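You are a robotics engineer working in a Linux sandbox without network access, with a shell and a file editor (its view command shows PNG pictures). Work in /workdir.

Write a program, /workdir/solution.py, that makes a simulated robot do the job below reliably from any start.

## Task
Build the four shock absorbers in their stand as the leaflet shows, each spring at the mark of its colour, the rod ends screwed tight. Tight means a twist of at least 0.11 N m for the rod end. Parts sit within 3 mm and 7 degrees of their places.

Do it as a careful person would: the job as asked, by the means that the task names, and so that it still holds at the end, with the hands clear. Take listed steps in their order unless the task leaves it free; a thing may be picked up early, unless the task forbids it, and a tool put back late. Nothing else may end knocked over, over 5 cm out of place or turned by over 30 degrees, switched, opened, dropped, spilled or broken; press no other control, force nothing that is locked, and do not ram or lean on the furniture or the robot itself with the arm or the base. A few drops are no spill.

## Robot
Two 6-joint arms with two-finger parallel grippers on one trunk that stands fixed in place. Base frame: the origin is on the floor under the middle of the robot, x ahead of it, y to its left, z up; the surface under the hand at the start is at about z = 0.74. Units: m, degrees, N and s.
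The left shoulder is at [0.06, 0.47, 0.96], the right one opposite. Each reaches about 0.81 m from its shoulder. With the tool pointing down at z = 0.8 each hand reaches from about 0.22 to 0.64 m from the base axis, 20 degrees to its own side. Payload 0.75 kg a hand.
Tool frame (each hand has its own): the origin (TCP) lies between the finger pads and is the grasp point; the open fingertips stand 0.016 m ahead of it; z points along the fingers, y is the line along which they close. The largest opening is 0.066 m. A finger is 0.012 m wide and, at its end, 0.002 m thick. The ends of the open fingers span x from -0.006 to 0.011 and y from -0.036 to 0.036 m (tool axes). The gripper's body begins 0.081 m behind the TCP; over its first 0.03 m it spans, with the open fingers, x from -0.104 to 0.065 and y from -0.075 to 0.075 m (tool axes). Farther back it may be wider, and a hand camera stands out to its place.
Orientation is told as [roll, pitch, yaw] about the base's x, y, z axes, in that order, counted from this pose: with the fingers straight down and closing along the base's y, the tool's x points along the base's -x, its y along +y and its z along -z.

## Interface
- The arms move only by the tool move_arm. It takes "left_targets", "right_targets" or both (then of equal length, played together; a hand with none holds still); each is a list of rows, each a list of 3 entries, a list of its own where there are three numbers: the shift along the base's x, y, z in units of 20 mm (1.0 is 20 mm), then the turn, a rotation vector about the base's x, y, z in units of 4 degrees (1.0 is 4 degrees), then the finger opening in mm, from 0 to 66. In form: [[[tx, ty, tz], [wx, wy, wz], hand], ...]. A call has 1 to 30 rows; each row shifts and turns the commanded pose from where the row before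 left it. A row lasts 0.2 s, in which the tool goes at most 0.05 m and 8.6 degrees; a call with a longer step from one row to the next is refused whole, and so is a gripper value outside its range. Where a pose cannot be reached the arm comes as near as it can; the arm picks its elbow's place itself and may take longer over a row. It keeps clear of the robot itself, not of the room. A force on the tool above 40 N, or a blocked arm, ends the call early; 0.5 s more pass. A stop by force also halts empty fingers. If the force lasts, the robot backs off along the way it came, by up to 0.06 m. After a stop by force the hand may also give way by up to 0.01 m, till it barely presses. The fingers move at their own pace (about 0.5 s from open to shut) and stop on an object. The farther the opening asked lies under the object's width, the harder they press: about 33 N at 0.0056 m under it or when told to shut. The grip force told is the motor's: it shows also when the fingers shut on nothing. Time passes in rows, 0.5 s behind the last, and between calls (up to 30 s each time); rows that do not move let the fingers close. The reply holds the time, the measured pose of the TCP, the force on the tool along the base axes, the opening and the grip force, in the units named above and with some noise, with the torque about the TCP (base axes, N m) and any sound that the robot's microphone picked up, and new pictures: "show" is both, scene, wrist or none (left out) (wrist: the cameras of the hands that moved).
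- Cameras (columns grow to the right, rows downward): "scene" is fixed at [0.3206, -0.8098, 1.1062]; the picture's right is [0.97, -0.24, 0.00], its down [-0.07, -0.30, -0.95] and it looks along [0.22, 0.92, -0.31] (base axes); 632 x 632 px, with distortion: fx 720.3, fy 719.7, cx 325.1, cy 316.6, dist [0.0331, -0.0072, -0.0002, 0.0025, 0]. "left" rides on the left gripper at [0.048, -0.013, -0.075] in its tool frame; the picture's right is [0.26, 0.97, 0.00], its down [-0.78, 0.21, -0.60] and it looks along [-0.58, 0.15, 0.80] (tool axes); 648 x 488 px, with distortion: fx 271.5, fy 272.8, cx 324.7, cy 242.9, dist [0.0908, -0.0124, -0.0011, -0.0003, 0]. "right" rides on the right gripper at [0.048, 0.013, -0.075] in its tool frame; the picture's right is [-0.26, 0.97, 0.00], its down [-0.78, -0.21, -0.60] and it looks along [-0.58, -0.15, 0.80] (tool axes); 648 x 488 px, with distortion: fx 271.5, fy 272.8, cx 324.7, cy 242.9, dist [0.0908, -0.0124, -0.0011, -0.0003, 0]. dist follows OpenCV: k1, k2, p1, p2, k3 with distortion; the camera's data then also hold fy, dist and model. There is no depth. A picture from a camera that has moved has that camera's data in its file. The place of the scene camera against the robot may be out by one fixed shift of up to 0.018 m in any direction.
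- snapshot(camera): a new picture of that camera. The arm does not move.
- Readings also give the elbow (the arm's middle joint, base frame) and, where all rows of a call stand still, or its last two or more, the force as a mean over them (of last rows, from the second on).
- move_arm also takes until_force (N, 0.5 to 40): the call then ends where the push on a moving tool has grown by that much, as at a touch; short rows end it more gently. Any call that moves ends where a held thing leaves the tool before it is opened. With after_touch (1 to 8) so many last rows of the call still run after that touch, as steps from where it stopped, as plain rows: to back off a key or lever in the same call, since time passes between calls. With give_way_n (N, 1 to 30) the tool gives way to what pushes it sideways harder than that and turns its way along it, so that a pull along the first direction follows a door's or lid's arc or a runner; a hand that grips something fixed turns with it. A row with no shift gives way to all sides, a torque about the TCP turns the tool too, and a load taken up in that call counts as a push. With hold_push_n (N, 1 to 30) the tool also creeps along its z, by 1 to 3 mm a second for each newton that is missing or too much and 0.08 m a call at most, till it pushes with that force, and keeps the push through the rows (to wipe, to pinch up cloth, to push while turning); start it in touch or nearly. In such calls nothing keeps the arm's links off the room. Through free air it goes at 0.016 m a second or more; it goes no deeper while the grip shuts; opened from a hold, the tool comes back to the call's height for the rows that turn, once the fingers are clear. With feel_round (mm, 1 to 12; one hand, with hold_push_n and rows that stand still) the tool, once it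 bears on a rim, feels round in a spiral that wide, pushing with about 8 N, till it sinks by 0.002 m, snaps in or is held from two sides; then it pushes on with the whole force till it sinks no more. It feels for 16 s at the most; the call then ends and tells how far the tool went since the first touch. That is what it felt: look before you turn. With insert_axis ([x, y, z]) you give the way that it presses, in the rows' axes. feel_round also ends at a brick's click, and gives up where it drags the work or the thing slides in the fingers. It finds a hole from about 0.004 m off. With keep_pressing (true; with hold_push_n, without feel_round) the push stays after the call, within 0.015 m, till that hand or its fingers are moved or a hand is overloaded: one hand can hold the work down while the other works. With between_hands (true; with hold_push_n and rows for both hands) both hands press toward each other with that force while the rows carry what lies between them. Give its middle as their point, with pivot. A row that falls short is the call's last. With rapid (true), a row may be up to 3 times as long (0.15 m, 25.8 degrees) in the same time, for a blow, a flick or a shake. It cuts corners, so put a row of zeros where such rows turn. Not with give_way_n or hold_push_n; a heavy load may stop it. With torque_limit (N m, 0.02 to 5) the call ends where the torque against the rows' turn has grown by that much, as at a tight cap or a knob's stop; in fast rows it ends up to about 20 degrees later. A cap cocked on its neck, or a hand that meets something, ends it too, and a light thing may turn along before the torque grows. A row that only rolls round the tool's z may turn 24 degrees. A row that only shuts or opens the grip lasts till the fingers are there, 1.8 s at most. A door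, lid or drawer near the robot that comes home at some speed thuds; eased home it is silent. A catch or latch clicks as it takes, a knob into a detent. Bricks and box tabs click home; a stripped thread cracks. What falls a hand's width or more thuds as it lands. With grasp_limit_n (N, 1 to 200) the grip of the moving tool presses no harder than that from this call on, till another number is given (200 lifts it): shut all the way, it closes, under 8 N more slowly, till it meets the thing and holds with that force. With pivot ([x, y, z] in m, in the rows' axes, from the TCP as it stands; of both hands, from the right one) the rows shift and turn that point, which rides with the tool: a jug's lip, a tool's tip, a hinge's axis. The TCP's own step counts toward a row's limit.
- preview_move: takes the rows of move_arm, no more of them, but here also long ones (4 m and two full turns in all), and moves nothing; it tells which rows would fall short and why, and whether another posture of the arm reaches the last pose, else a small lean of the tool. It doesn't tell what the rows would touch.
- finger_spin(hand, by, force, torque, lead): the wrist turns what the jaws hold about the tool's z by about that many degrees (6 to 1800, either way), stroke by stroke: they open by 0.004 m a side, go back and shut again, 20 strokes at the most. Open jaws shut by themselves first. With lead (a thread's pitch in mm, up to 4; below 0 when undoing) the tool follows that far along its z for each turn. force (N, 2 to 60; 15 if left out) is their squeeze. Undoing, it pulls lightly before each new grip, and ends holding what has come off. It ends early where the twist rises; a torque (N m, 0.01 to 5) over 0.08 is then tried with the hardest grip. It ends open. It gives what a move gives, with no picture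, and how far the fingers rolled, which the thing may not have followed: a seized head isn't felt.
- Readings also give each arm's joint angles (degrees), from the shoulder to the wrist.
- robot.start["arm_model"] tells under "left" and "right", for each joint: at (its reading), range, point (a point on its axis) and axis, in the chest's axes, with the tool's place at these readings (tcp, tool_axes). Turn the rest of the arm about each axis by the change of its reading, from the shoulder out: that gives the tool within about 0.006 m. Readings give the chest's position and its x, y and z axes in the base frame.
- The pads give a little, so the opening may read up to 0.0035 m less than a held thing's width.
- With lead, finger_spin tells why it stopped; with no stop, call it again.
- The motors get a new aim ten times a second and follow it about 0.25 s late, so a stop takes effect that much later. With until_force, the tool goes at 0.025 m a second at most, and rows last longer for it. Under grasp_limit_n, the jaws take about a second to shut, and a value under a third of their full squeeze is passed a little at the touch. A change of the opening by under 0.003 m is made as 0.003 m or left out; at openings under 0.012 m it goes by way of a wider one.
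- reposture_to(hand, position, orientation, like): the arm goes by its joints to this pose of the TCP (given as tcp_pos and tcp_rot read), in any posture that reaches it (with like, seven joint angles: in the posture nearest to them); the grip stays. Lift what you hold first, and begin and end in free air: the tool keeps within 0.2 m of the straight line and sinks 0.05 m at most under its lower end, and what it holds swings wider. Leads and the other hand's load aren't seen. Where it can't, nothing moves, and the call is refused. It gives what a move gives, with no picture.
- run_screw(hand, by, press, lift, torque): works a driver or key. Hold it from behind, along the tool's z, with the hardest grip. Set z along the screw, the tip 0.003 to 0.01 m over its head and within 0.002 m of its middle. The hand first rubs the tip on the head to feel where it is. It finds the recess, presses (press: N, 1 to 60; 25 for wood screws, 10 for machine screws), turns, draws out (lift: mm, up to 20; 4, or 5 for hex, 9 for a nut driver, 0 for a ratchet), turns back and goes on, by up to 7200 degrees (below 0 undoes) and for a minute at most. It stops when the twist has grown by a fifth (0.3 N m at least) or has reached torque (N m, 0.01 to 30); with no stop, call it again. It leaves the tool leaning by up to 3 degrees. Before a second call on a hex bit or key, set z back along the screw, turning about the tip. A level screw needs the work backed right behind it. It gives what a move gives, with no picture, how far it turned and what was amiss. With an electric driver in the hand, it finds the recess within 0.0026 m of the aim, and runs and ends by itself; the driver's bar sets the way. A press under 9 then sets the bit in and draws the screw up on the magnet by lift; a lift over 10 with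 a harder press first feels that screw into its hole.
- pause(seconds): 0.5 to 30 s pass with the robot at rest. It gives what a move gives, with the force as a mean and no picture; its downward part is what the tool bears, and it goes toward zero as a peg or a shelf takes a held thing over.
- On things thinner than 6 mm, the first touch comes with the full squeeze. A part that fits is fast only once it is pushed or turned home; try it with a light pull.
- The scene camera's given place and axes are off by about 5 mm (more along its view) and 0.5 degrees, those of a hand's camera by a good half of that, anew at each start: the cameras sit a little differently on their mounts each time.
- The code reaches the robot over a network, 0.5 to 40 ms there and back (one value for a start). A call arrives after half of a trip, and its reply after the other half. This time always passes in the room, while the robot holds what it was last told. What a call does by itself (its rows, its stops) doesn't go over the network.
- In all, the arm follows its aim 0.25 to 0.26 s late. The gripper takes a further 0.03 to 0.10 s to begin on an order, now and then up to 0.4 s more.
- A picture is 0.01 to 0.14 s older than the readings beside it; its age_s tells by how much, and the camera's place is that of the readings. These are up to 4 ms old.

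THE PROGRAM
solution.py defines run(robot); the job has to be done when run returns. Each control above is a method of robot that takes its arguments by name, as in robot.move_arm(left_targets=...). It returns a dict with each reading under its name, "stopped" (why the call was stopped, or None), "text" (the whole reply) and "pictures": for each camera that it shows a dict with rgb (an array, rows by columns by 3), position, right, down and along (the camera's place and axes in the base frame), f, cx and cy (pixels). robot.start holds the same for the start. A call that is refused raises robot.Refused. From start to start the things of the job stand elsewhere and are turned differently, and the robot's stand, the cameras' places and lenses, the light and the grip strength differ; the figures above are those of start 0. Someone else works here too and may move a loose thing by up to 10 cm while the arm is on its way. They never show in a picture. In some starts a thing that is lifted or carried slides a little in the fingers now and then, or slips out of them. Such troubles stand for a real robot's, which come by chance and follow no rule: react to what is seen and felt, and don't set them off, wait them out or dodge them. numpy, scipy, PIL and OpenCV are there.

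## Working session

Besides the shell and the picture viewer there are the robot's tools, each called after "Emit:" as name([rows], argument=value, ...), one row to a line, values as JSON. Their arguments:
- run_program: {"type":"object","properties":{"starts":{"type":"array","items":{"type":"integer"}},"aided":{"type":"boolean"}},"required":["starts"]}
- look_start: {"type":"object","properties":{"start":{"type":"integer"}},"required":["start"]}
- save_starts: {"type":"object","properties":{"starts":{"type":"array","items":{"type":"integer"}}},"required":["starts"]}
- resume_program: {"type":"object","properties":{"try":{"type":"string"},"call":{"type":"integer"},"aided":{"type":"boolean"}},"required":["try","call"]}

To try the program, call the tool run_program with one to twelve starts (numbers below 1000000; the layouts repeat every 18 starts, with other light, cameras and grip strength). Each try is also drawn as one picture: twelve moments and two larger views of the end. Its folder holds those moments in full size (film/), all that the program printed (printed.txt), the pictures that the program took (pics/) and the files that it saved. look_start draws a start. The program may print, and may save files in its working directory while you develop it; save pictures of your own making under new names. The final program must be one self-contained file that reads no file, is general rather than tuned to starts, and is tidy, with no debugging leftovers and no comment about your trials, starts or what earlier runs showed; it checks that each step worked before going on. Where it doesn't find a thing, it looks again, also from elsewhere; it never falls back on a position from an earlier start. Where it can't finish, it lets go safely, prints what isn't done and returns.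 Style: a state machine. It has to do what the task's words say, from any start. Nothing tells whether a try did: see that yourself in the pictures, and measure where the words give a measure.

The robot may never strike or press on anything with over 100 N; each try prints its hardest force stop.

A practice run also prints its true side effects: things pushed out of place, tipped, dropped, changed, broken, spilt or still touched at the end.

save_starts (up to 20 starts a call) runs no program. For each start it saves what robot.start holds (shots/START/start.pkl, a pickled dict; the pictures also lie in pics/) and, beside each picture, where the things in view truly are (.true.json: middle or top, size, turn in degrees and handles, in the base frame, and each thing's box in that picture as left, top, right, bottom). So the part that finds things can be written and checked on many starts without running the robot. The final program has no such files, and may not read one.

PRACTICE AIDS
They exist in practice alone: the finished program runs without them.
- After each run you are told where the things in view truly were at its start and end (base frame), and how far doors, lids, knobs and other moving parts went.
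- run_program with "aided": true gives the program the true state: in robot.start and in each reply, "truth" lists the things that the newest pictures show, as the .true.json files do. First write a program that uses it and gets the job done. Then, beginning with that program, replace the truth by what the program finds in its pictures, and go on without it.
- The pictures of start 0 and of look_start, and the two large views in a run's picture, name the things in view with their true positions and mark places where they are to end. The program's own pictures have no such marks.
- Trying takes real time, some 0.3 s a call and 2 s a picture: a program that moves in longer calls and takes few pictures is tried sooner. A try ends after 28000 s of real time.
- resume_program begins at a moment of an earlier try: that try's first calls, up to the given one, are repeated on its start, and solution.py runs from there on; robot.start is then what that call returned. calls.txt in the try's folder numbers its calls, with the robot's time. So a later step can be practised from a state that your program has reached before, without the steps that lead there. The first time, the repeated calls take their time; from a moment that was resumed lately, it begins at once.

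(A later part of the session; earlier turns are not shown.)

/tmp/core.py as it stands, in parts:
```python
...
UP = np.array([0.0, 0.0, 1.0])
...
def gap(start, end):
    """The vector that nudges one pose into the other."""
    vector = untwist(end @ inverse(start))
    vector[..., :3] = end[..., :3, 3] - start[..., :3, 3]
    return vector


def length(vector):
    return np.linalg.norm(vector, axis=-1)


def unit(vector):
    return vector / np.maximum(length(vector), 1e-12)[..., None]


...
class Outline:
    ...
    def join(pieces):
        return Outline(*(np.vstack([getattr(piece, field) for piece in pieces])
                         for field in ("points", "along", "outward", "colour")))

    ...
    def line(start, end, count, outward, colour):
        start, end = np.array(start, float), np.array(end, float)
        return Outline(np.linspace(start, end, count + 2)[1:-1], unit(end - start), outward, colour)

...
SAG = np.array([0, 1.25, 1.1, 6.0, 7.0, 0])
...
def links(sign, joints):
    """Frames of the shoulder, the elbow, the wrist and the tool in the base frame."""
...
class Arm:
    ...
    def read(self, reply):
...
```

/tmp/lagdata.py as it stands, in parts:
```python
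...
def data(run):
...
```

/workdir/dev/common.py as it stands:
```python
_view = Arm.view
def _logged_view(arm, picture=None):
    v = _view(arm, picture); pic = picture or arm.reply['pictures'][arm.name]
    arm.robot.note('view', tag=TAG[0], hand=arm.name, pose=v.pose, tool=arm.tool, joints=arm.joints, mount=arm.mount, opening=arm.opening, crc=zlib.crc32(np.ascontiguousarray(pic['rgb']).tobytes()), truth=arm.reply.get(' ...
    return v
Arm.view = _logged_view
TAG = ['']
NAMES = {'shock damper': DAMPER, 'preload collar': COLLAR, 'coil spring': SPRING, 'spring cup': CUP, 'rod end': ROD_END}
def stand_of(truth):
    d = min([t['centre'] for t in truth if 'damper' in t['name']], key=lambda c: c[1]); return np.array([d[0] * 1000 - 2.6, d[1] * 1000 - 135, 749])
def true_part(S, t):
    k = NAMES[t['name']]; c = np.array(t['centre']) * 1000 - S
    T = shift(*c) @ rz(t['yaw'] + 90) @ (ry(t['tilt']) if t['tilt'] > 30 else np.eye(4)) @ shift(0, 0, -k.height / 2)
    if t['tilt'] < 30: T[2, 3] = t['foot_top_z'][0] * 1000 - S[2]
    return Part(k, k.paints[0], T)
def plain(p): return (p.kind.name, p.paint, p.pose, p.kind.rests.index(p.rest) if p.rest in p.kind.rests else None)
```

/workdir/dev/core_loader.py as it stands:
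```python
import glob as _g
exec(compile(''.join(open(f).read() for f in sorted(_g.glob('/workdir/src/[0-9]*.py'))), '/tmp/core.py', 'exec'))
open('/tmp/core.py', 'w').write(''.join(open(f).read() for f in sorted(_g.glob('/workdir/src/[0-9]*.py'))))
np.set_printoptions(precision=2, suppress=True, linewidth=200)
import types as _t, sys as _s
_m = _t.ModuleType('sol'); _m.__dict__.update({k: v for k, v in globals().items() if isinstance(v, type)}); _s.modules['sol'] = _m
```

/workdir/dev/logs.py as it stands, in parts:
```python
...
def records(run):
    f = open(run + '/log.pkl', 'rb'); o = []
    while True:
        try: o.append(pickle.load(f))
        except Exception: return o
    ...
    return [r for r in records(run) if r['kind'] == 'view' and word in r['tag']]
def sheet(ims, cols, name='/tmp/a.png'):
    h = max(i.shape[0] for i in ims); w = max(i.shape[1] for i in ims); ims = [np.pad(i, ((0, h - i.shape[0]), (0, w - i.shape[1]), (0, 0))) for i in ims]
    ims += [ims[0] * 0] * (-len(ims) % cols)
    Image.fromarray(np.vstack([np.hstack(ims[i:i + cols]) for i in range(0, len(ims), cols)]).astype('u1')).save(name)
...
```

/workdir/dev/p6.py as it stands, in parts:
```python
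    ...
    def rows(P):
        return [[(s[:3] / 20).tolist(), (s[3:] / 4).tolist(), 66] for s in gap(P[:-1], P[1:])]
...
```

```bash
cd /workdir; for s in 5 6 7 13 14; do echo "== $s"; grep -A0 -E "posture|True  *true|SCREW" runs/036_start$s/trace.txt | cut -c1-200; grep stroke runs/036_start$s/trace.txt | tail -3 | cut -c1-220; done; cat /tmp/lagdata.py
```

```text
== 5
SCREW n166 t372
--
  posture right [47. 57. 30. -2. 82. 90.] tilt 13
--
  stroke 2257 0.0 0.3 0.3 0.5 0.2 0.2 0.7 0.5 0.4 0.6 0.6 0.8 0.9 0.9 1.1 1.1 0.8 0.6 0.8 1.0 1.0 0.9 1.1 1.1 1.1 1.1 1.2 1.1 1.2 1.2 1.4 w7.0 f20 [-0.1 -0.9 -2. ] True  true [0.6 0.  1. ] t1 y-97.0
  stroke 1876 0.3 0.1 0.2 0.3 0.2 0.2 0.3 0.3 0.3 0.6 0.0 0.0 0.2 w7.4 f21 [ 0.2 -1.3 -4.4] False  true [0.6 0.  1. ] t1 y-93.0
  stroke 2056 0.3 0.3 0.4 0.2 0.4 0.4 0.4 0.3 0.3 0.3 0.3 0.4 w7.2 f21 [ 0.6 -0.6 -4.1] False  true [1.6 1.  1. ] t1 y-93.0
  stroke 2257 0.0 0.3 0.3 0.5 0.2 0.2 0.7 0.5 0.4 0.6 0.6 0.8 0.9 0.9 1.1 1.1 0.8 0.6 0.8 1.0 1.0 0.9 1.1 1.1 1.1 1.1 1.2 1.1 1.2 1.2 1.4 w7.0 f20 [-0.1 -0.9 -2. ] True  true [0.6 0.  1. ] t1 y-97.0
== 6
SCREW n161 t360
--
  posture left [ 45.  53.  36.   3.  82. -89.] tilt 8
--
  stroke 2282 0.6 0.7 0.8 0.9 0.7 1.0 1.1 1.3 1.3 1.2 1.4 1.5 1.4 1.3 1.5 1.7 1.4 1.4 1.4 1.6 1.2 1.8 1.7 1.8 w6.7 f22 [-1.6 -0.4 -2.5] True  true [0.6 0.  1. ] t1 y-98.0
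  stroke 1940 0.8 0.6 0.7 0.8 0.4 0.4 0.7 0.6 0.4 0.7 0.6 0.4 w6.1 f21 [-2.  -1.1  0.4] False  true [0.6 0.  1. ] t1 y-94.0
  stroke 2120 0.6 0.4 0.5 0.7 0.1 0.3 0.6 0.6 0.7 0.6 0.7 0.6 w6.5 f21 [-5.6 -2.6 -3.3] False  true [-1.4  0.   3. ] t3 y-93.0
  stroke 2282 0.6 0.7 0.8 0.9 0.7 1.0 1.1 1.3 1.3 1.2 1.4 1.5 1.4 1.3 1.5 1.7 1.4 1.4 1.4 1.6 1.2 1.8 1.7 1.8 w6.7 f22 [-1.6 -0.4 -2.5] True  true [0.6 0.  1. ] t1 y-98.0
== 7
SCREW n204 t486
--
  posture left [ 42.  32.  75.   1.  70. -89.] tilt 0
--
  stroke 2261 0.7 0.8 0.5 0.8 1.1 1.0 0.7 1.0 1.1 1.2 1.1 1.4 0.9 1.4 1.7 1.7 1.5 1.7 1.5 1.5 1.6 1.7 2.0 w6.1 f21 [-1.   0.7 -4.9] True  true [0.6 1.  1. ] t1 y-97.0
  stroke 1879 0.4 0.8 0.5 0.6 0.6 0.8 0.4 0.5 0.5 0.6 0.6 0.8 w6.1 f20 [-0.8  0.8 -4.9] False  true [0.6 1.  1. ] t1 y-94.0
  stroke 2059 0.4 0.5 0.6 0.9 0.7 0.5 0.6 0.7 0.8 0.8 0.7 0.9 w6.1 f20 [-1.   0.2 -4.5] False  true [-0.4  0.   1. ] t1 y-94.0
  stroke 2261 0.7 0.8 0.5 0.8 1.1 1.0 0.7 1.0 1.1 1.2 1.1 1.4 0.9 1.4 1.7 1.7 1.5 1.7 1.5 1.5 1.6 1.7 2.0 w6.1 f21 [-1.   0.7 -4.9] True  true [0.6 1.  1. ] t1 y-97.0
== 13
SCREW n159 t365
--
  posture right [50. 53. 38.  0. 86. 90.] tilt 7
--
SCREW n208 t447
--
  stroke 2217 1.0 1.0 0.9 1.3 1.0 1.2 1.1 1.1 1.1 1.1 1.3 1.3 1.4 1.2 1.5 1.2 1.6 1.7 1.7 1.6 1.7 1.5 1.6 1.9 w6.1 f29 [ 1.8  0.7 -1.7] True  true [0.6 1.  0. ] t0 y-98.0
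  stroke 1915 0.8 0.8 0.6 0.7 0.5 0.5 0.5 0.6 0.7 0.6 0.6 0.8 w6.5 f22 [ 4.7 -5.3 -1.6] False  true [ 1.6 -1.   2. ] t2 y-93.0
  stroke 2099 0.7 0.8 0.8 0.5 0.7 0.7 0.8 0.9 0.8 0.9 0.8 0.7 0.7 w6.5 f21 [ 2.9 -1.8 -1.4] False  true [0.6 0.  1. ] t1 y-94.0
  stroke 2217 1.0 1.0 0.9 1.3 1.0 1.2 1.1 1.1 1.1 1.1 1.3 1.3 1.4 1.2 1.5 1.2 1.6 1.7 1.7 1.6 1.7 1.5 1.6 1.9 w6.1 f29 [ 1.8  0.7 -1.7] True  true [0.6 1.  0. ] t0 y-98.0
== 14
SCREW n159 t347
--
  posture left [ 45.  53.  39.   2.  80. -90.] tilt 7
--
  stroke 2237 1.0 0.8 1.0 0.8 0.8 0.6 0.7 1.3 1.1 1.0 1.2 1.1 1.2 1.5 1.4 1.8 w6.4 f18 [-1.7 -2.  -6.1] True  true [0.6 0.  1. ] t3 y-97.0
  stroke 1927 0.7 0.5 0.4 0.4 0.5 0.6 0.5 0.6 0.4 0.7 0.8 0.6 w6.4 f21 [-6.2 -2.6 -6.8] False  true [-0.4 -1.   1. ] t5 y-91.0
  stroke 2107 0.7 0.8 0.3 0.4 0.6 0.6 0.6 0.9 0.8 0.8 0.5 0.7 w6.6 f18 [-2.8 -2.4 -1.8] False  true [ 0.6 -1.   3. ] t3 y-93.0
  stroke 2237 1.0 0.8 1.0 0.8 0.8 0.6 0.7 1.3 1.1 1.0 1.2 1.1 1.2 1.5 1.4 1.8 w6.4 f18 [-1.7 -2.  -6.1] True  true [0.6 0.  1. ] t3 y-97.0
exec(open('/workdir/dev/logs.py').read())
def jac(sign,q):
    T=links(sign,q)[3]; J=np.array([gap(T,links(sign,q+1e-3*e)[3])/1e-3 for e in np.eye(6)]).T
    J[:3]*=180/np.pi/1000; return J
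class Dummy:
    start={h+k:v for h in('left','right') for k,v in(('_tcp_pos',[.35,0,1]),('_tcp_rot',[0,0,0]),('_grip_width',.066),('_joint angles',[0]*7))}
def data(run):
    A={h:Arm(Dummy,h,np.eye(4)) for h in('left','right')}; cmd={}; out=[]; st={}
    for l in open(run+'/trace.txt'):
        w=l.split()
        if w and w[0].isupper() and len(w)>2 and w[1][0]=='n' and w[1][1:].isdigit(): st[int(w[1][1:])]=w[0]
    state=''
    for r in records(run):
        if r['kind']!='call' or r['name']=='start': continue
        state=st.get(r['n']-1,state)
        if r['name']=='reposture_to':
            h=r['args']['hand']; cmd[h]=links(A[h].sign,np.delete(r['args']['like'],2))[3]; continue
        h=[k[:-8] for k in r['args'] if k.endswith('_targets')][0]; rows=r['args'][h+'_targets']; a=A[h]
        for t,w,g in rows: cmd[h]=nudged(cmd[h],np.r_[np.array(t)*20,np.array(w)*4])
        a.read(r['rep']); q=a.joints.copy(); W=np.r_[r['rep'][h+'_ft_force'],r['rep'][h+'_moment']]
        out.append(dict(n=r['n'],h=h,q=q,lag=joints_for(a.sign,cmd[h])-q,tau=jac(a.sign,q).T@W,lev=weight_levers(a.sign,q),state=state,F=W,gw='give_way_n' in r['args'],rest=sum(1 for t,w,g in rows if not(np.any(t) or np.any(w))),rows=len(rows),rep=r['rep'],cmd=cmd[h],sign=a.sign))
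        if r['rep']['stopped']: break
    return out
```

```bash
cd /workdir; ls runs/036_start6 runs/036_start6/film | head -40; grep -l finger_spin dev/*.py runs/*/calls.txt | head; cat runs/036_start6/printed.txt; for f in runs/036_start6/*.json runs/036_start6/*.txt; do echo $f; wc -c $f; done
```

```text
runs/036_start6:
calls.txt
ck
film
film.png
log.pkl
pics
printed.txt
solution.py
trace.txt

runs/036_start6/film:
00_0s.png
01_31s.png
02_58s.png
03_75s.png
04_115s.png
05_151s.png
06_189s.png
07_239s.png
08_304s.png
09_359s.png
10_444s.png
11_540s.png
runs/024_start2/calls.txt
Shock absorber 1 is not finished: dev.
Shock absorber 2 is not finished: dev.
Shock absorber 4 is not finished: dev.
t540 cpu35 [0, 0, 5, 0] tight 1 
runs/036_start6/*.json
runs/036_start6/calls.txt
6041 runs/036_start6/calls.txt
runs/036_start6/printed.txt
150 runs/036_start6/printed.txt
runs/036_start6/trace.txt
5251 runs/036_start6/trace.txtwc: 'runs/036_start6/*.json': No such file or directory
```

```bash
cd /workdir; grep -n finger_spin runs/024_start2/calls.txt; cat > /tmp/a1.py <<'E'
exec(open('/workdir/dev/logs.py').read())
for r in records('runs/024_start2'):
    if r['kind']=='call' and r['name']=='finger_spin': print(r['args'], r['rep']['text'][:500])
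R=[r for r in records('runs/036_start6') if r['kind']=='call']
for r in R[-34:-3]:
    rep=r['rep']; a=r['args']; rows=a.get('left_targets')
    t=[t for t in rep.get('truth') or [] if 'rod' in t['name'] or 'damper' in t['name']]
    print(r['n'], len(rows), '%.1f'%(4*length(np.sum([x[1] for x in rows],0))), rep['left_moment'], rep['left_joint angles'][-1], rep['left_grip_width'], rep['left_gripper_force'], rep['left_ft_force'])
print(R[-2]['rep']['text'])
print(R[-2]['rep']['truth'][:2])
E
python /tmp/a1.py
```

```text
111:111 244.6 s finger_spin
114:114 246.7 s finger_spin
117:117 248.9 s finger_spin
120:120 251.1 s finger_spin
123:123 253.3 s finger_spin
126:126 255.4 s finger_spin
129:129 257.6 s finger_spin
132:132 259.8 s finger_spin
{'hand': 'left', 'by': 360, 'force': 15, 'torque': 0.13, 'lead': 0.7} clock: 244.6
left_tcp_pos: [0.427, 0.0423, 0.8916]
left_tcp_rot: [-3.2, 1.5, 133.8]
left_ft_force: [6.4, -7.6, 3.5]
left_mean force: [6.34, -7.46, 2.86]
left_moment: [0.16, 0.3, 0.01]
left_grip_width: 0.0
left_gripper_force: 16.7
left_joint angles: [50.5, 47.1, 0.0, 48.6, -3.3, 83.0, -175.3]
left_elbow: [0.2249, 0.2691, 1.121]
right_tcp_pos: [0.421, -0.0728, 0.8889]
right_tcp_rot: [4.1, -61.1, 72.4]
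right_ft_force: [-0.4, -0.8, 0.3]
right_mean force: [-0.25, -0.42, 1.01]
right_moment: [0.0, 0.04
{'hand': 'left', 'by': 360, 'force': 15, 'torque': 0.13, 'lead': 0.7} clock: 246.7
left_tcp_pos: [0.4269, 0.0424, 0.8912]
left_tcp_rot: [-3.2, 1.5, 133.8]
left_ft_force: [5.6, -6.8, 2.1]
left_mean force: [6.1, -7.13, 2.82]
left_moment: [0.15, 0.27, -0.01]
left_grip_width: 0.0
left_gripper_force: 18.3
left_joint angles: [50.5, 47.1, 0.0, 48.6, -3.3, 83.0, -175.3]
left_elbow: [0.2249, 0.2691, 1.121]
right_tcp_pos: [0.421, -0.0728, 0.8889]
right_tcp_rot: [4.1, -61.1, 72.4]
right_ft_force: [-0.6, -0.7, 0.8]
right_mean force: [-0.12, -0.33, 0.71]
right_moment: [0.03, 0
{'hand': 'left', 'by': 360, 'force': 15, 'torque': 0.13, 'lead': 0.7} clock: 248.9
left_tcp_pos: [0.4269, 0.0427, 0.8911]
left_tcp_rot: [-3.2, 1.5, 133.8]
left_ft_force: [5.0, -4.7, 2.3]
left_mean force: [5.0, -5.74, 2.33]
left_moment: [0.1, 0.23, -0.01]
left_grip_width: 0.0
left_gripper_force: 17.7
left_joint angles: [50.5, 47.1, 0.0, 48.7, -3.3, 83.0, -175.3]
left_elbow: [0.2249, 0.2691, 1.121]
right_tcp_pos: [0.421, -0.0728, 0.8888]
right_tcp_rot: [4.1, -61.1, 72.3]
right_ft_force: [-0.3, -0.5, 1.2]
right_mean force: [-0.44, -0.32, 0.77]
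right_moment: [0.04, -0
{'hand': 'left', 'by': 360, 'force': 15, 'torque': 0.13, 'lead': 0.7} clock: 251.1
left_tcp_pos: [0.4268, 0.0427, 0.8908]
left_tcp_rot: [-3.2, 1.4, 133.8]
left_ft_force: [3.8, -5.1, 1.8]
left_mean force: [3.96, -4.89, 2.0]
left_moment: [0.08, 0.15, -0.02]
left_grip_width: 0.0
left_gripper_force: 17.5
left_joint angles: [50.6, 47.1, 0.0, 48.7, -3.3, 82.9, -175.3]
left_elbow: [0.2249, 0.2691, 1.121]
right_tcp_pos: [0.4209, -0.0728, 0.8888]
right_tcp_rot: [4.1, -61.1, 72.3]
right_ft_force: [0.1, -0.3, 0.4]
right_mean force: [-0.32, -0.42, 0.57]
right_moment: [0.03, -
{'hand': 'left', 'by': 360, 'force': 15, 'torque': 0.13, 'lead': 0.7} clock: 253.3
left_tcp_pos: [0.4267, 0.0428, 0.8907]
left_tcp_rot: [-3.2, 1.4, 133.8]
left_ft_force: [2.5, -3.5, 1.9]
left_mean force: [3.16, -3.68, 1.48]
left_moment: [0.14, 0.18, -0.01]
left_grip_width: 0.0
left_gripper_force: 17.4
left_joint angles: [50.6, 47.1, 0.0, 48.8, -3.3, 82.9, -175.3]
left_elbow: [0.2249, 0.2691, 1.121]
right_tcp_pos: [0.4209, -0.0728, 0.8887]
right_tcp_rot: [4.1, -61.1, 72.3]
right_ft_force: [0.0, -0.2, 0.7]
right_mean force: [-0.35, -0.46, 0.89]
right_moment: [0.04, 
{'hand': 'left', 'by': 360, 'force': 15, 'torque': 0.13, 'lead': 0.7} clock: 255.4
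left_tcp_pos: [0.4264, 0.0426, 0.8907]
left_tcp_rot: [-3.2, 1.4, 133.8]
left_ft_force: [2.2, -3.3, 1.5]
left_mean force: [2.71, -3.12, 1.29]
left_moment: [0.08, 0.16, 0.0]
left_grip_width: 0.0
left_gripper_force: 17.4
left_joint angles: [50.6, 47.1, 0.0, 48.8, -3.3, 82.9, -175.3]
left_elbow: [0.2249, 0.2691, 1.121]
right_tcp_pos: [0.4209, -0.0728, 0.8887]
right_tcp_rot: [4.1, -61.1, 72.3]
right_ft_force: [-0.6, -0.3, 0.1]
right_mean force: [-0.41, -0.33, 0.78]
right_moment: [-0.01, 
{'hand': 'left', 'by': 360, 'force': 15, 'torque': 0.13, 'lead': 0.7} clock: 257.6
left_tcp_pos: [0.4264, 0.0426, 0.8906]
left_tcp_rot: [-3.2, 1.4, 133.8]
left_ft_force: [2.3, -2.7, 0.4]
left_mean force: [2.29, -2.39, 1.19]
left_moment: [0.06, 0.18, 0.03]
left_grip_width: 0.0
left_gripper_force: 18.0
left_joint angles: [50.6, 47.1, 0.0, 48.8, -3.3, 82.9, -175.3]
left_elbow: [0.2249, 0.2691, 1.121]
right_tcp_pos: [0.4209, -0.0728, 0.8886]
right_tcp_rot: [4.1, -61.1, 72.3]
right_ft_force: [-0.3, 0.1, 0.7]
right_mean force: [-0.22, -0.42, 0.61]
right_moment: [0.0, -0
{'hand': 'left', 'by': 360, 'force': 15, 'torque': 0.13, 'lead': 0.7} clock: 259.8
left_tcp_pos: [0.4264, 0.0426, 0.8905]
left_tcp_rot: [-3.2, 1.4, 133.8]
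left_ft_force: [0.8, -2.5, 1.4]
left_mean force: [1.86, -2.19, 0.93]
left_moment: [0.02, 0.11, 0.02]
left_grip_width: 0.0
left_gripper_force: 17.3
left_joint angles: [50.6, 47.1, 0.0, 48.8, -3.3, 82.9, -175.3]
left_elbow: [0.2249, 0.2691, 1.121]
right_tcp_pos: [0.4209, -0.0728, 0.8886]
right_tcp_rot: [4.1, -61.1, 72.3]
right_ft_force: [1.3, 0.2, 0.7]
right_mean force: [-0.19, -0.2, 0.7]
right_moment: [-0.02, 0.0
261 3 15.0 [0.15, 0.41, 0.04] -89.4 0.0065 21.0 [-2.1, 1.3, 0.5]
262 1 0.0 [0.12, 0.25, 0.0] -89.8 0.0205 0.0 [10.8, -10.1, 2.9]
263 1 0.1 [0.17, 0.23, -0.01] -89.8 0.0205 0.1 [11.6, -10.8, 2.6]
264 8 180.0 [0.2, 0.17, -0.06] 90.0 0.0205 0.0 [8.0, -8.9, 2.9]
265 1 0.0 [-0.04, -0.16, 0.02] 90.1 0.0063 28.1 [-4.1, 4.8, 0.0]
266 3 15.0 [0.31, 0.44, 0.03] 75.6 0.0063 28.1 [17.3, -17.7, 7.5]
267 3 15.0 [0.04, 0.18, 0.03] 60.7 0.0063 28.1 [9.5, -10.0, 4.3]
268 3 15.0 [0.31, 0.38, 0.01] 45.8 0.0061 27.6 [17.4, -18.0, 6.9]
269 3 15.0 [0.04, 0.04, 0.12] 30.8 0.0061 27.2 [6.9, -6.5, 2.7]
270 3 15.0 [0.15, 0.18, 0.08] 15.6 0.0061 20.6 [-5.0, 4.4, 0.4]
271 3 15.0 [0.23, 0.37, 0.11] 1.0 0.0061 20.3 [8.7, -7.6, 3.0]
272 3 4.0 [0.18, 0.36, 0.11] -2.9 0.0061 20.6 [3.0, -3.5, 2.0]
273 3 4.0 [0.12, 0.38, 0.11] -6.8 0.0061 20.4 [2.8, -1.6, 2.4]
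274 3 4.0 [0.24, 0.38, 0.13] -10.8 0.0063 20.0 [15.0, -13.9, 4.5]
275 3 4.0 [0.26, 0.35, 0.1] -14.8 0.0063 20.3 [14.2, -15.9, 5.5]
276 3 4.0 [0.17, 0.23, 0.15] -18.7 0.0063 20.8 [17.3, -17.3, 4.9]
277 3 4.0 [-0.29, -0.13, 0.15] -22.5 0.0063 20.7 [-8.4, 7.4, -0.7]
278 3 4.0 [0.2, 0.41, 0.16] -26.6 0.0063 21.0 [16.9, -17.7, 6.5]
279 3 4.0 [-0.33, -0.17, 0.17] -30.8 0.0063 21.4 [-14.1, 13.2, -0.4]
280 3 4.0 [0.17, 0.31, 0.16] -34.6 0.0063 21.1 [-0.2, -1.4, 0.7]
281 3 4.0 [0.1, 0.33, 0.14] -38.3 0.0063 20.6 [-1.0, 0.0, 1.0]
282 3 4.0 [0.26, 0.34, 0.19] -42.7 0.0063 20.6 [9.2, -9.8, 4.3]
283 3 4.0 [-0.23, -0.04, 0.25] -46.7 0.0065 21.5 [0.5, -0.4, 0.5]
284 3 4.0 [0.28, 0.28, 0.19] -50.6 0.0067 21.7 [0.4, -1.6, 1.9]
285 3 4.0 [0.05, 0.2, 0.19] -54.5 0.0067 22.0 [-6.6, 5.0, 0.3]
286 3 4.0 [-0.06, 0.05, 0.25] -58.7 0.0067 21.8 [-7.9, 7.5, 0.4]
287 3 4.0 [-0.02, 0.15, 0.25] -62.2 0.0067 21.4 [-4.6, 4.1, 1.2]
288 3 4.0 [0.09, 0.41, 0.22] -66.3 0.0067 22.0 [-0.9, -0.9, 1.5]
289 3 4.0 [0.1, 0.25, 0.2] -70.3 0.0067 22.2 [-4.1, 3.3, 0.2]
290 1 0.0 [0.27, 0.18, 0.01] -71.9 0.0207 0.1 [5.1, -5.4, 2.4]
291 5 0.2 [0.23, 0.11, 0.01] -71.9 0.0207 0.0 [8.2, -7.0, 3.7]
clock: 538.6
left_tcp_pos: [0.4283, 0.5348, 1.0373]
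left_tcp_rot: [0.1, -5.6, 9.7]
left_ft_force: [12.7, 1.3, 3.7]
left_moment: [-0.11, 0.24, 0.03]
left_grip_width: 0.0207
left_gripper_force: 0.1
left_joint angles: [-10.0, -0.8, 0.0, 95.5, -0.1, 79.7, -0.3]
left_elbow: [0.115, 0.4801, 1.261]
right_tcp_pos: [0.4253, -0.5347, 1.0406]
right_tcp_rot: [-0.1, -5.8, -10.2]
right_ft_force: [-0.1, 0.1, -0.5]
right_moment: [-0.01, 0.0, 0.01]
right_grip_width: 0.0279
right_gripper_force: 0.0
right_joint angles: [-10.0, -1.5, 0.0, 95.8, -0.1, 79.9, 0.3]
right_elbow: [0.1109, -0.4789, 1.261]
left joints allow a turn about the tool's z of: [170.0, -170.0]
chest position: [-0.0, 0.0, 0.96]
chest axes: [[1.0, 0.0, 0.0], [0.0, 1.0, 0.0], [0.0, 0.0, 1.0]]
[{'name': 'shock damper', 'centre': [0.49, 0.146, 0.766], 'size': [0.024, 0.024, 0.105], 'yaw': -90.0, 'tilt': 90, 'foot_top_z': [0.754, 0.778]}, {'name': 'preload collar', 'centre': [0.583, -0.061, 0.753], 'size': [0.024, 0.024, 0.009], 'yaw': -73.0, 'tilt': 0, 'foot_top_z': [0.749, 0.758]}]
```

```bash
cd /workdir; export OMP_NUM_THREADS=1 OPENBLAS_NUM_THREADS=1; cat > /tmp/a2.py <<'E'
exec(open('/tmp/lagdata.py').read())
import matplotlib; matplotlib.use('Agg'); import matplotlib.pyplot as plt
fig,ax=plt.subplots(6,4,figsize=(20,12))
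for c,(s,h) in enumerate(((3,'left'),(0,'right'),(9,'right'),(7,'left'))):
    D=[d for d in data('runs/036_start%d'%s) if d['h']==h]
    n=[d['n'] for d in D]; e=np.array([d['lag']+SAG*d['lev'] for d in D]); tau=np.array([d['tau'] for d in D])
    K=np.array([1,1,1,1,1,1.])
    for j in range(6):
        ax[j,c].plot(n,e[:,j],'.-',ms=3,lw=.5); ax[j,c].grid(); ax[j,c].set_ylabel('q%d'%(j+1))
        a2=ax[j,c].twinx(); a2.plot(n,tau[:,j],'r.',ms=2)
    ax[0,c].set_title('%d %s'%(s,h)); last=''
    for d in D:
        if d['state']!=last: ax[0,c].text(d['n'],ax[0,c].get_ylim()[1],d['state'][:2],fontsize=7,va='top'); last=d['state']
plt.tight_layout(); plt.savefig('/tmp/a.png',dpi=80)
E
python /tmp/a2.py
```

```text
Traceback (most recent call last):
  File "/tmp/a2.py", line 2, in <module>
    import matplotlib; matplotlib.use('Agg'); import matplotlib.pyplot as plt
    ^^^^^^^^^^^^^^^^^
ModuleNotFoundError: No module named 'matplotlib'
```

View /tmp/a.png

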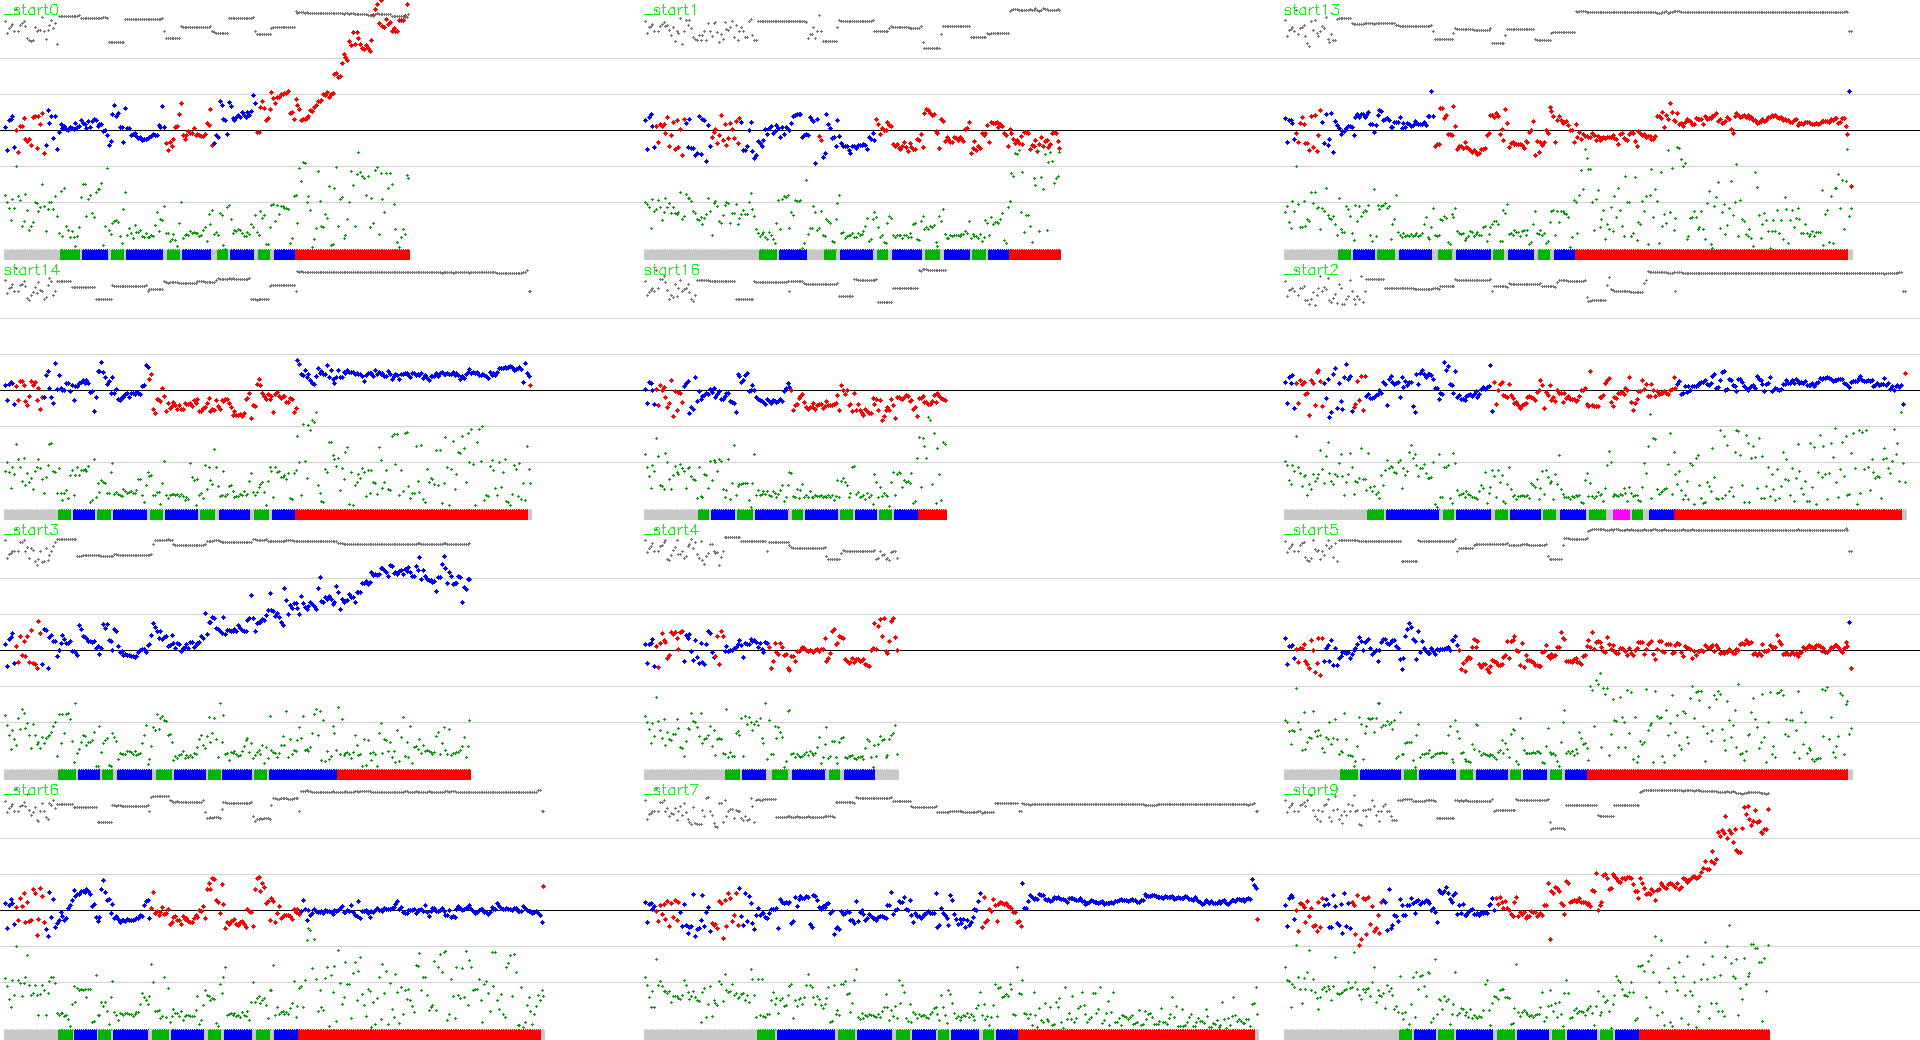

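```bash
cd /workdir; export OMP_NUM_THREADS=1 OPENBLAS_NUM_THREADS=1; cat >> dev/logs.py <<'E'
def plot(series, title='', size=(480, 170), ylim=None, marks=()):
    """series: [(x, y, colour)]"""
    w, h = size; im = np.full((h, w, 3), 255, 'u1'); X = np.concatenate([s[0] for s in series]); Y = np.concatenate([s[1] for s in series])
    x0, x1 = X.min(), X.max() + 1e-9; y0, y1 = ylim or (np.nanmin(Y), np.nanmax(Y) + 1e-9); step = 10 ** np.floor(np.log10((y1 - y0) / 1.5))
    px = lambda x: int(30 + (x - x0) / (x1 - x0) * (w - 35)); py = lambda y: int(h - 5 - (np.clip(y, y0, y1) - y0) / (y1 - y0) * (h - 10))
    if (y1 - y0) / step > 8: step *= 2
    for y in np.arange(np.ceil(y0 / step) * step, y1, step):
        cv2.line(im, (30, py(y)), (w, py(y)), (0, 0, 0) if abs(y) < 1e-9 else (215, 215, 215)); cv2.putText(im, '%g' % round(y, 6), (0, py(y) + 4), 0, .35, (0, 0, 0))
    for x, t in marks: cv2.putText(im, t, (px(x), h - 2), 0, .3, (0, 120, 0))
    for x, y, c in series:
        for a, b in zip(x, y):
            if np.isfinite(b): cv2.circle(im, (px(a), py(b)), 1, c, -1)
    cv2.putText(im, title, (35, 12), 0, .42, (0, 130, 0)); return im
E
cat > /tmp/a2.py <<'E'
exec(open('/tmp/lagdata.py').read())
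ims=[[] for _ in range(6)]
for c,(s,h) in enumerate(((3,'left'),(0,'right'),(9,'right'),(7,'left'))):
    D=[d for d in data('runs/036_start%d'%s) if d['h']==h]
    n=np.array([d['n'] for d in D]); e=np.array([d['lag']+SAG*d['lev'] for d in D]); tau=np.array([d['tau'] for d in D])
    marks=[(d['n'],d['state'][0]) for a,d in zip(D,D[1:]) if a['state']!=d['state']]
    for j in range(6): ims[j].append(plot([(n,e[:,j],(0,0,255)),(n,tau[:,j]*[.3,.3,.5,2,2,5][j],(255,0,0))],'%d %s q%d'%(s,h,j+1),ylim=(-3,3),marks=marks))
sheet(sum(ims,[]),4)
E
python /tmp/a2.py
```

```text
(no output)
```

View /tmp/a.png

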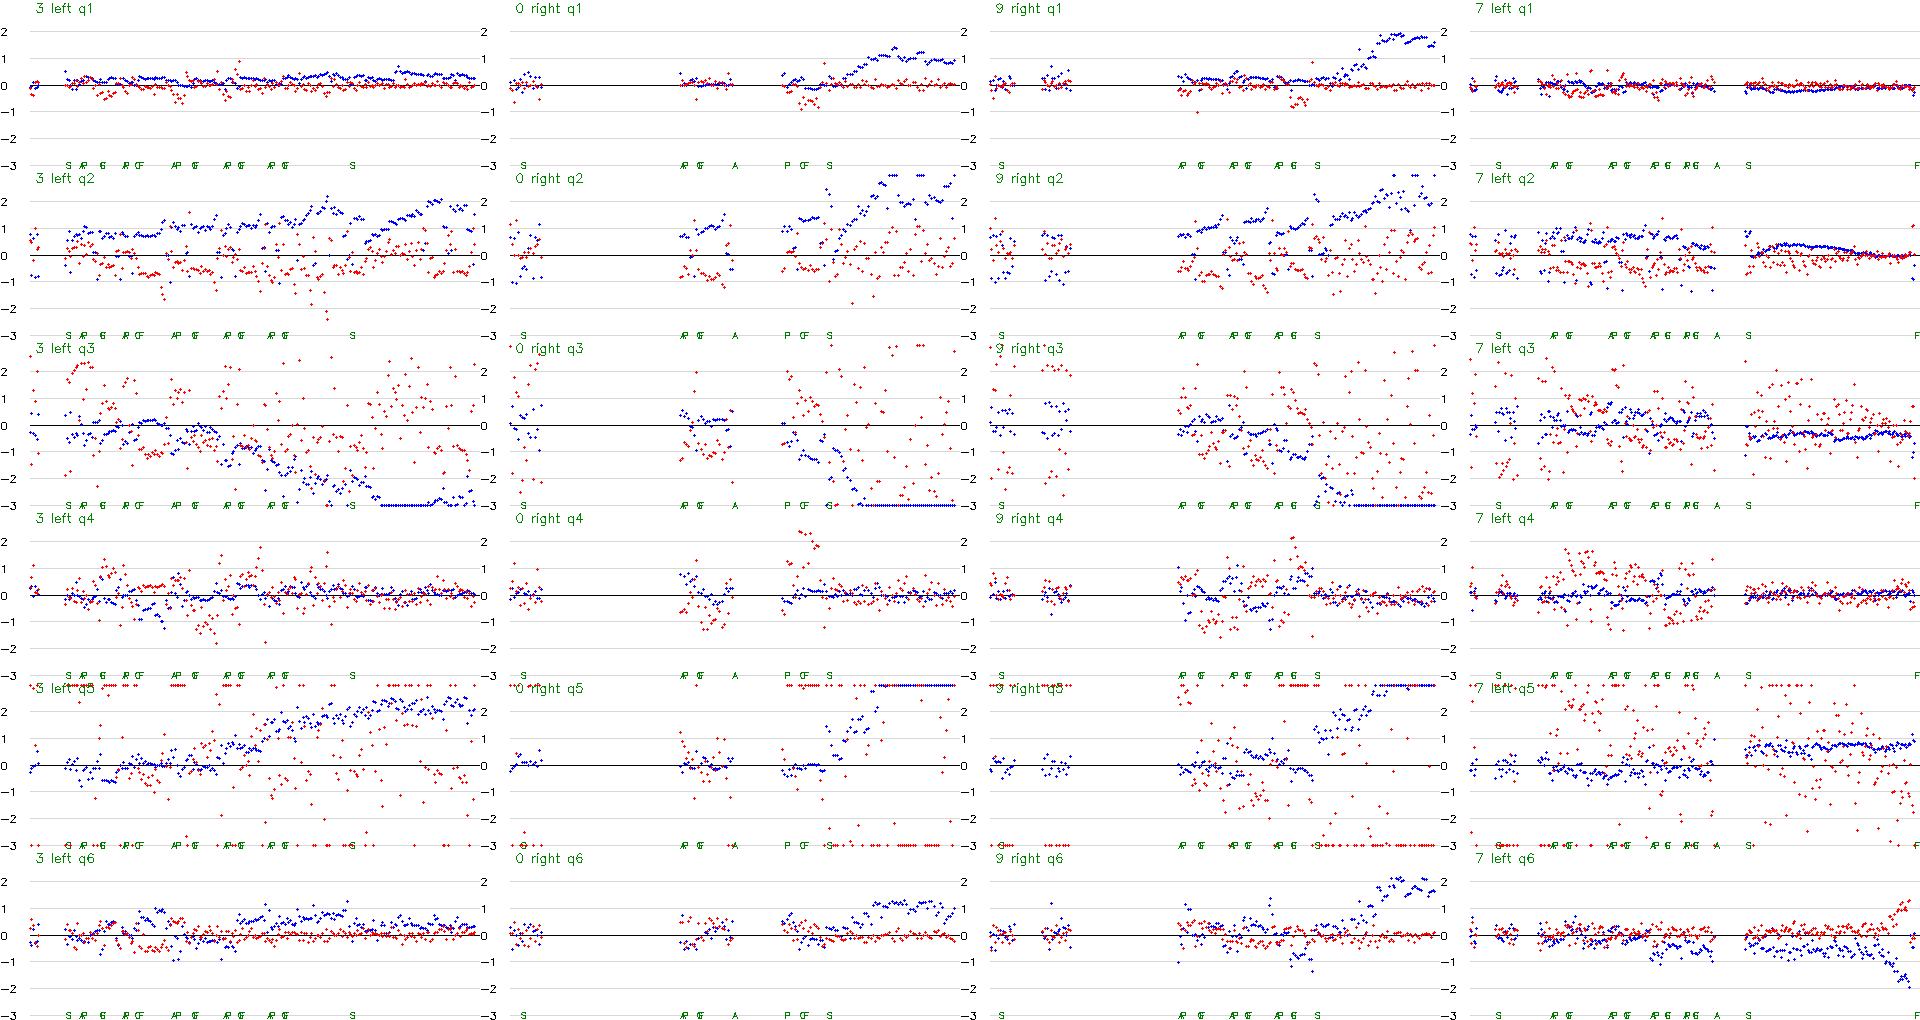

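```bash
cd /workdir; export OMP_NUM_THREADS=1 OPENBLAS_NUM_THREADS=1; cat > /tmp/a3.py <<'E'
exec(open('/tmp/lagdata.py').read())
s,h,a,b=sys.argv[1],sys.argv[2],int(sys.argv[3]),int(sys.argv[4])
run='runs/036_start'+s
R={r['n']:r for r in records(run) if r['kind']=='call'}
for d in data(run):
    if d['h']==h and a<=d['n']<=b:
        T=links(d['sign'],d['q']-SAG*d['lev'])[3]; e=gap(T,d['cmd']); rows=R[d['n']]['args'][h+'_targets']
        u=unit((T[:3,3]-[60,-d['sign']*470,0])*[1,1,0]); v=np.cross(UP,u); mv=np.sum([r[0] for r in rows],0)*20
        extra=[l for l in d['rep']['text'].split('\n') if not l.startswith(('left_','right_','clock','chest')) and 'allow a turn' not in l]
        print(d['n'],d['state'][:3],'G' if d['gw'] else '-',d['rows'],'mv %5.1f %5.1f %5.1f'%(mv@u,mv@v,mv[2]),'rot %3.0f'%(4*length(np.sum([r[1] for r in rows],0))),'w%.0f/%.1f'%(rows[-1][2],d['rep'][h+'_grip_width']*1000),'| off %5.1f %5.1f %5.1f'%(e[:3]@u,e[:3]@v,e[2]),'F %3.0f %3.0f %3.0f'%(d['F'][:3]@u,d['F'][:3]@v,d['F'][2]),' '.join(extra)[:80])
E
python /tmp/a3.py 0 right 158 215
```

```text
158 FIT - 1 mv   0.0   0.0   0.0 rot   0 w28/28.1 | off   2.0   1.0  -2.0 F   2   0  -3 
159 FIT G 6 mv  -2.2  -0.9  24.7 rot   0 w28/28.1 | off   1.4   0.4   4.3 F  15   5  -9 
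160 SCR G 22 mv   2.4 -10.4  25.2 rot 111 w21/20.7 | off   2.9   0.2  -8.8 F -18   0  -2 
161 SCR G 5 mv  -1.3   3.2 -28.5 rot   1 w21/20.7 | off   0.7   3.2 -12.2 F   7  -1   5 
162 SCR G 3 mv   2.8  -0.2   0.5 rot   0 w21/20.7 | off   2.2   2.4  -8.2 F -27  -0  -3 
163 SCR G 6 mv  -1.2  -3.9  10.8 rot   1 w21/20.7 | off   1.7  -0.8   6.4 F  23   1  -1 
164 SCR G 4 mv   0.4  -0.0  -9.0 rot   0 w21/20.7 | off   1.9  -0.3   3.9 F  29   0   2 
165 SCR G 2 mv   0.1  -0.0  -2.6 rot   0 w21/20.7 | off   1.8  -0.3   3.3 F  29   0   1 
166 SCR G 1 mv   0.6   1.7  -3.7 rot   0 w21/20.7 | off   2.2   1.4  -0.6 F -15   0  -4 
167 SCR - 1 mv   0.0   0.0   0.0 rot   0 w4/6.1 | off   2.4  -0.2  -0.9 F -18   0  -1 
168 SCR G 8 mv   0.0   0.0   0.0 rot 129 w4/6.8 | off   1.7   3.2  -0.5 F  13  -1   0 
169 SCR - 1 mv   0.0   0.0   0.0 rot   0 w21/20.9 | off   1.6   2.6  -0.4 F   1   1   0 
170 SCR G 1 mv  -0.3   1.3  -0.8 rot   0 w21/20.9 | off   1.2   4.0  -1.2 F  -3  -0  -1 
171 SCR G 8 mv   0.0   0.0   0.0 rot 180 w21/20.9 | off   1.2   4.2  -0.3 F   7   0   1 
172 SCR - 1 mv   0.0   0.0   0.0 rot   0 w4/6.5 | off   1.1   3.9   0.0 F  25   0   8 
173 SCR G 10 mv   0.0   0.0   0.0 rot 180 w4/6.8 | off   2.7   6.1  -0.7 F -16  -0   0 
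174 SCR - 1 mv   0.0   0.0   0.0 rot   0 w21/20.7 | off   2.7   6.0  -0.5 F  -8  -1  -1 
175 SCR G 1 mv  -0.5   2.7  -2.0 rot   0 w21/20.7 | off   2.4   8.3  -2.6 F   7   0   2 
176 SCR G 8 mv   0.0   0.0   0.0 rot 180 w21/20.7 | off   2.6   6.8  -0.4 F -12  -1  -2 
177 SCR - 1 mv   0.0   0.0   0.0 rot   0 w4/6.4 | off   2.9   6.8  -0.2 F  10   1   3 
178 SCR G 10 mv   0.0   0.0   0.0 rot 180 w4/6.6 | off   3.7   8.7  -0.5 F -21  -0   0 
179 SCR - 1 mv   0.0   0.0   0.0 rot   0 w21/20.5 | off   4.0   9.1  -0.5 F   0   1   1 
180 SCR G 1 mv   0.3   3.0  -1.2 rot   0 w21/20.5 | off   4.1  11.3  -1.7 F  -1  -0   1 
181 SCR G 8 mv   0.0   0.0   0.0 rot 180 w21/20.5 | off   3.7  10.2   1.6 F  20  -1   2 
182 SCR - 1 mv   0.0   0.0   0.0 rot   0 w4/6.4 | off   3.8   9.7   1.3 F  27  -1   6 
183 SCR G 10 mv   0.0   0.0   0.0 rot 180 w4/6.6 | off   5.6  11.0   1.1 F  -8   1   1 
184 SCR - 1 mv   0.0   0.0   0.0 rot   0 w21/21.5 | off   5.3  11.0   1.0 F  16  -0   3 
185 SCR G 1 mv  -0.5   2.2  -2.1 rot   0 w21/21.5 | off   5.2  12.4   1.2 F  17  -0   3 
186 SCR G 8 mv   0.0   0.0   0.0 rot 180 w21/21.5 | off   5.8  11.5   3.8 F  -4   0  -2 
187 SCR - 1 mv   0.0   0.0   0.0 rot   0 w4/9.4 | off   5.9  11.5   3.7 F  -5  -0  -0 
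188 SCR - 1 mv   0.0   0.0   0.0 rot   0 w21/21.3 | off   6.2  11.3   2.7 F -10  -0  -1 
189 SCR G 5 mv  -2.3  -0.1  24.3 rot   2 w21/21.3 | off   7.3  11.0  17.6 F  15  -1  -5 
190 SCR G 8 mv   2.0  -7.1   3.5 rot   1 w21/21.3 | off   6.7  10.5  -0.4 F -26  -0  -3 
191 SCR G 11 mv  -1.0   0.7   8.8 rot  51 w21/21.3 | off   6.7  13.4   3.0 F -21   0  -5 
192 SCR G 5 mv   1.7   0.4 -22.9 rot   0 w21/21.3 | off   5.1  14.3  -2.8 F   7  -0   4 
193 SCR G 4 mv  -2.5   0.4  -7.2 rot   2 w21/21.3 | off   6.8  13.7   0.4 F -25  -1  -3 
194 SCR G 6 mv  -0.1  -3.9  12.5 rot   1 w21/21.3 | off   6.9  10.2  14.8 F  32   1   1 
195 SCR G 6 mv  -0.9   1.1  -2.5 rot   0 w21/21.3 | off   7.3   9.8  15.5 F  26   0  -0 
196 SCR G 6 mv  -0.1   0.8  -1.5 rot   0 w21/21.3 | off   6.3   9.2  14.1 F  25   0  -1 
197 SCR G 6 mv  -0.1   0.7  -0.7 rot   0 w21/21.3 | off   6.9   9.6  15.7 F  24   1  -2 
198 SCR G 6 mv  -0.0   0.7   0.0 rot   0 w21/21.3 | off   7.4   8.8  16.0 F  18   1  -3 
199 SCR G 1 mv  -8.9  -2.8 -23.3 rot   2 w21/21.3 | off   6.1   9.9  10.2 F  25  -0  -0 
200 SCR - 1 mv   0.0   0.0   0.0 rot   0 w4/4.6 | off   6.4  10.3  10.1 F   7   0  -3 
201 SCR - 1 mv   0.0   0.0   0.0 rot   0 w21/20.5 | off   6.5  10.8  11.2 F  17   1   2 
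202 SCR G 5 mv  -6.4  -0.2   7.0 rot   0 w21/20.5 | off   9.3  10.5  24.4 F   6   0  -6 
203 SCR G 10 mv  14.8   7.1  24.5 rot   3 w21/20.5 | off   7.6  12.6   6.2 F -26  -1  -4 
204 SCR G 8 mv  -0.3  -0.6  10.0 rot   1 w21/20.5 | off   7.0  12.2   6.5 F -27  -1  -4 
205 SCR G 5 mv   2.4   0.2 -21.8 rot   1 w21/20.5 | off   6.3  12.3   4.4 F  -5   0   2 
206 SCR G 5 mv  -1.8   1.1  -5.9 rot   2 w21/20.5 | off   7.5  13.1   6.5 F -25  -1  -2 
207 SCR G 6 mv   0.4  -3.9   9.6 rot   1 w21/20.5 | off   7.6   8.3  22.0 F  16   1  -3 
208 SCR G 6 mv  -0.0   0.4   0.0 rot   0 w21/20.5 | off   7.5   7.7  22.3 F  12  -0  -4 
209 SCR G 6 mv  -0.0   0.2  -0.0 rot   0 w21/20.5 | off   7.5   8.1  21.4 F  25   0  -2 
210 SCR G 6 mv  -0.0   0.2   0.0 rot   0 w21/20.5 | off   7.7   9.0  20.9 F  20   1  -2 
211 SCR G 6 mv  -0.0   0.3   0.0 rot   0 w21/20.5 | off   8.4  10.3  21.4 F  25  -0  -2 
212 SCR G 1 mv  -9.9  -2.5 -28.8 rot   2 w21/20.5 | off   6.5   9.4  13.7 F  22   0   1 
213 SCR - 1 mv   0.0   0.0   0.0 rot   0 w4/5.1 | off   6.8   9.3  14.7 F  15   1  -0 
214 SCR G 8 mv   0.0   0.0   0.0 rot 129 w4/5.1 | off   7.5   9.3  14.2 F  -6  -0  -3 
215 SCR - 1 mv   0.0   0.0   0.0 rot   0 w21/20.4 | off   7.7   9.3  13.4 F  -1  -0   2 
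```

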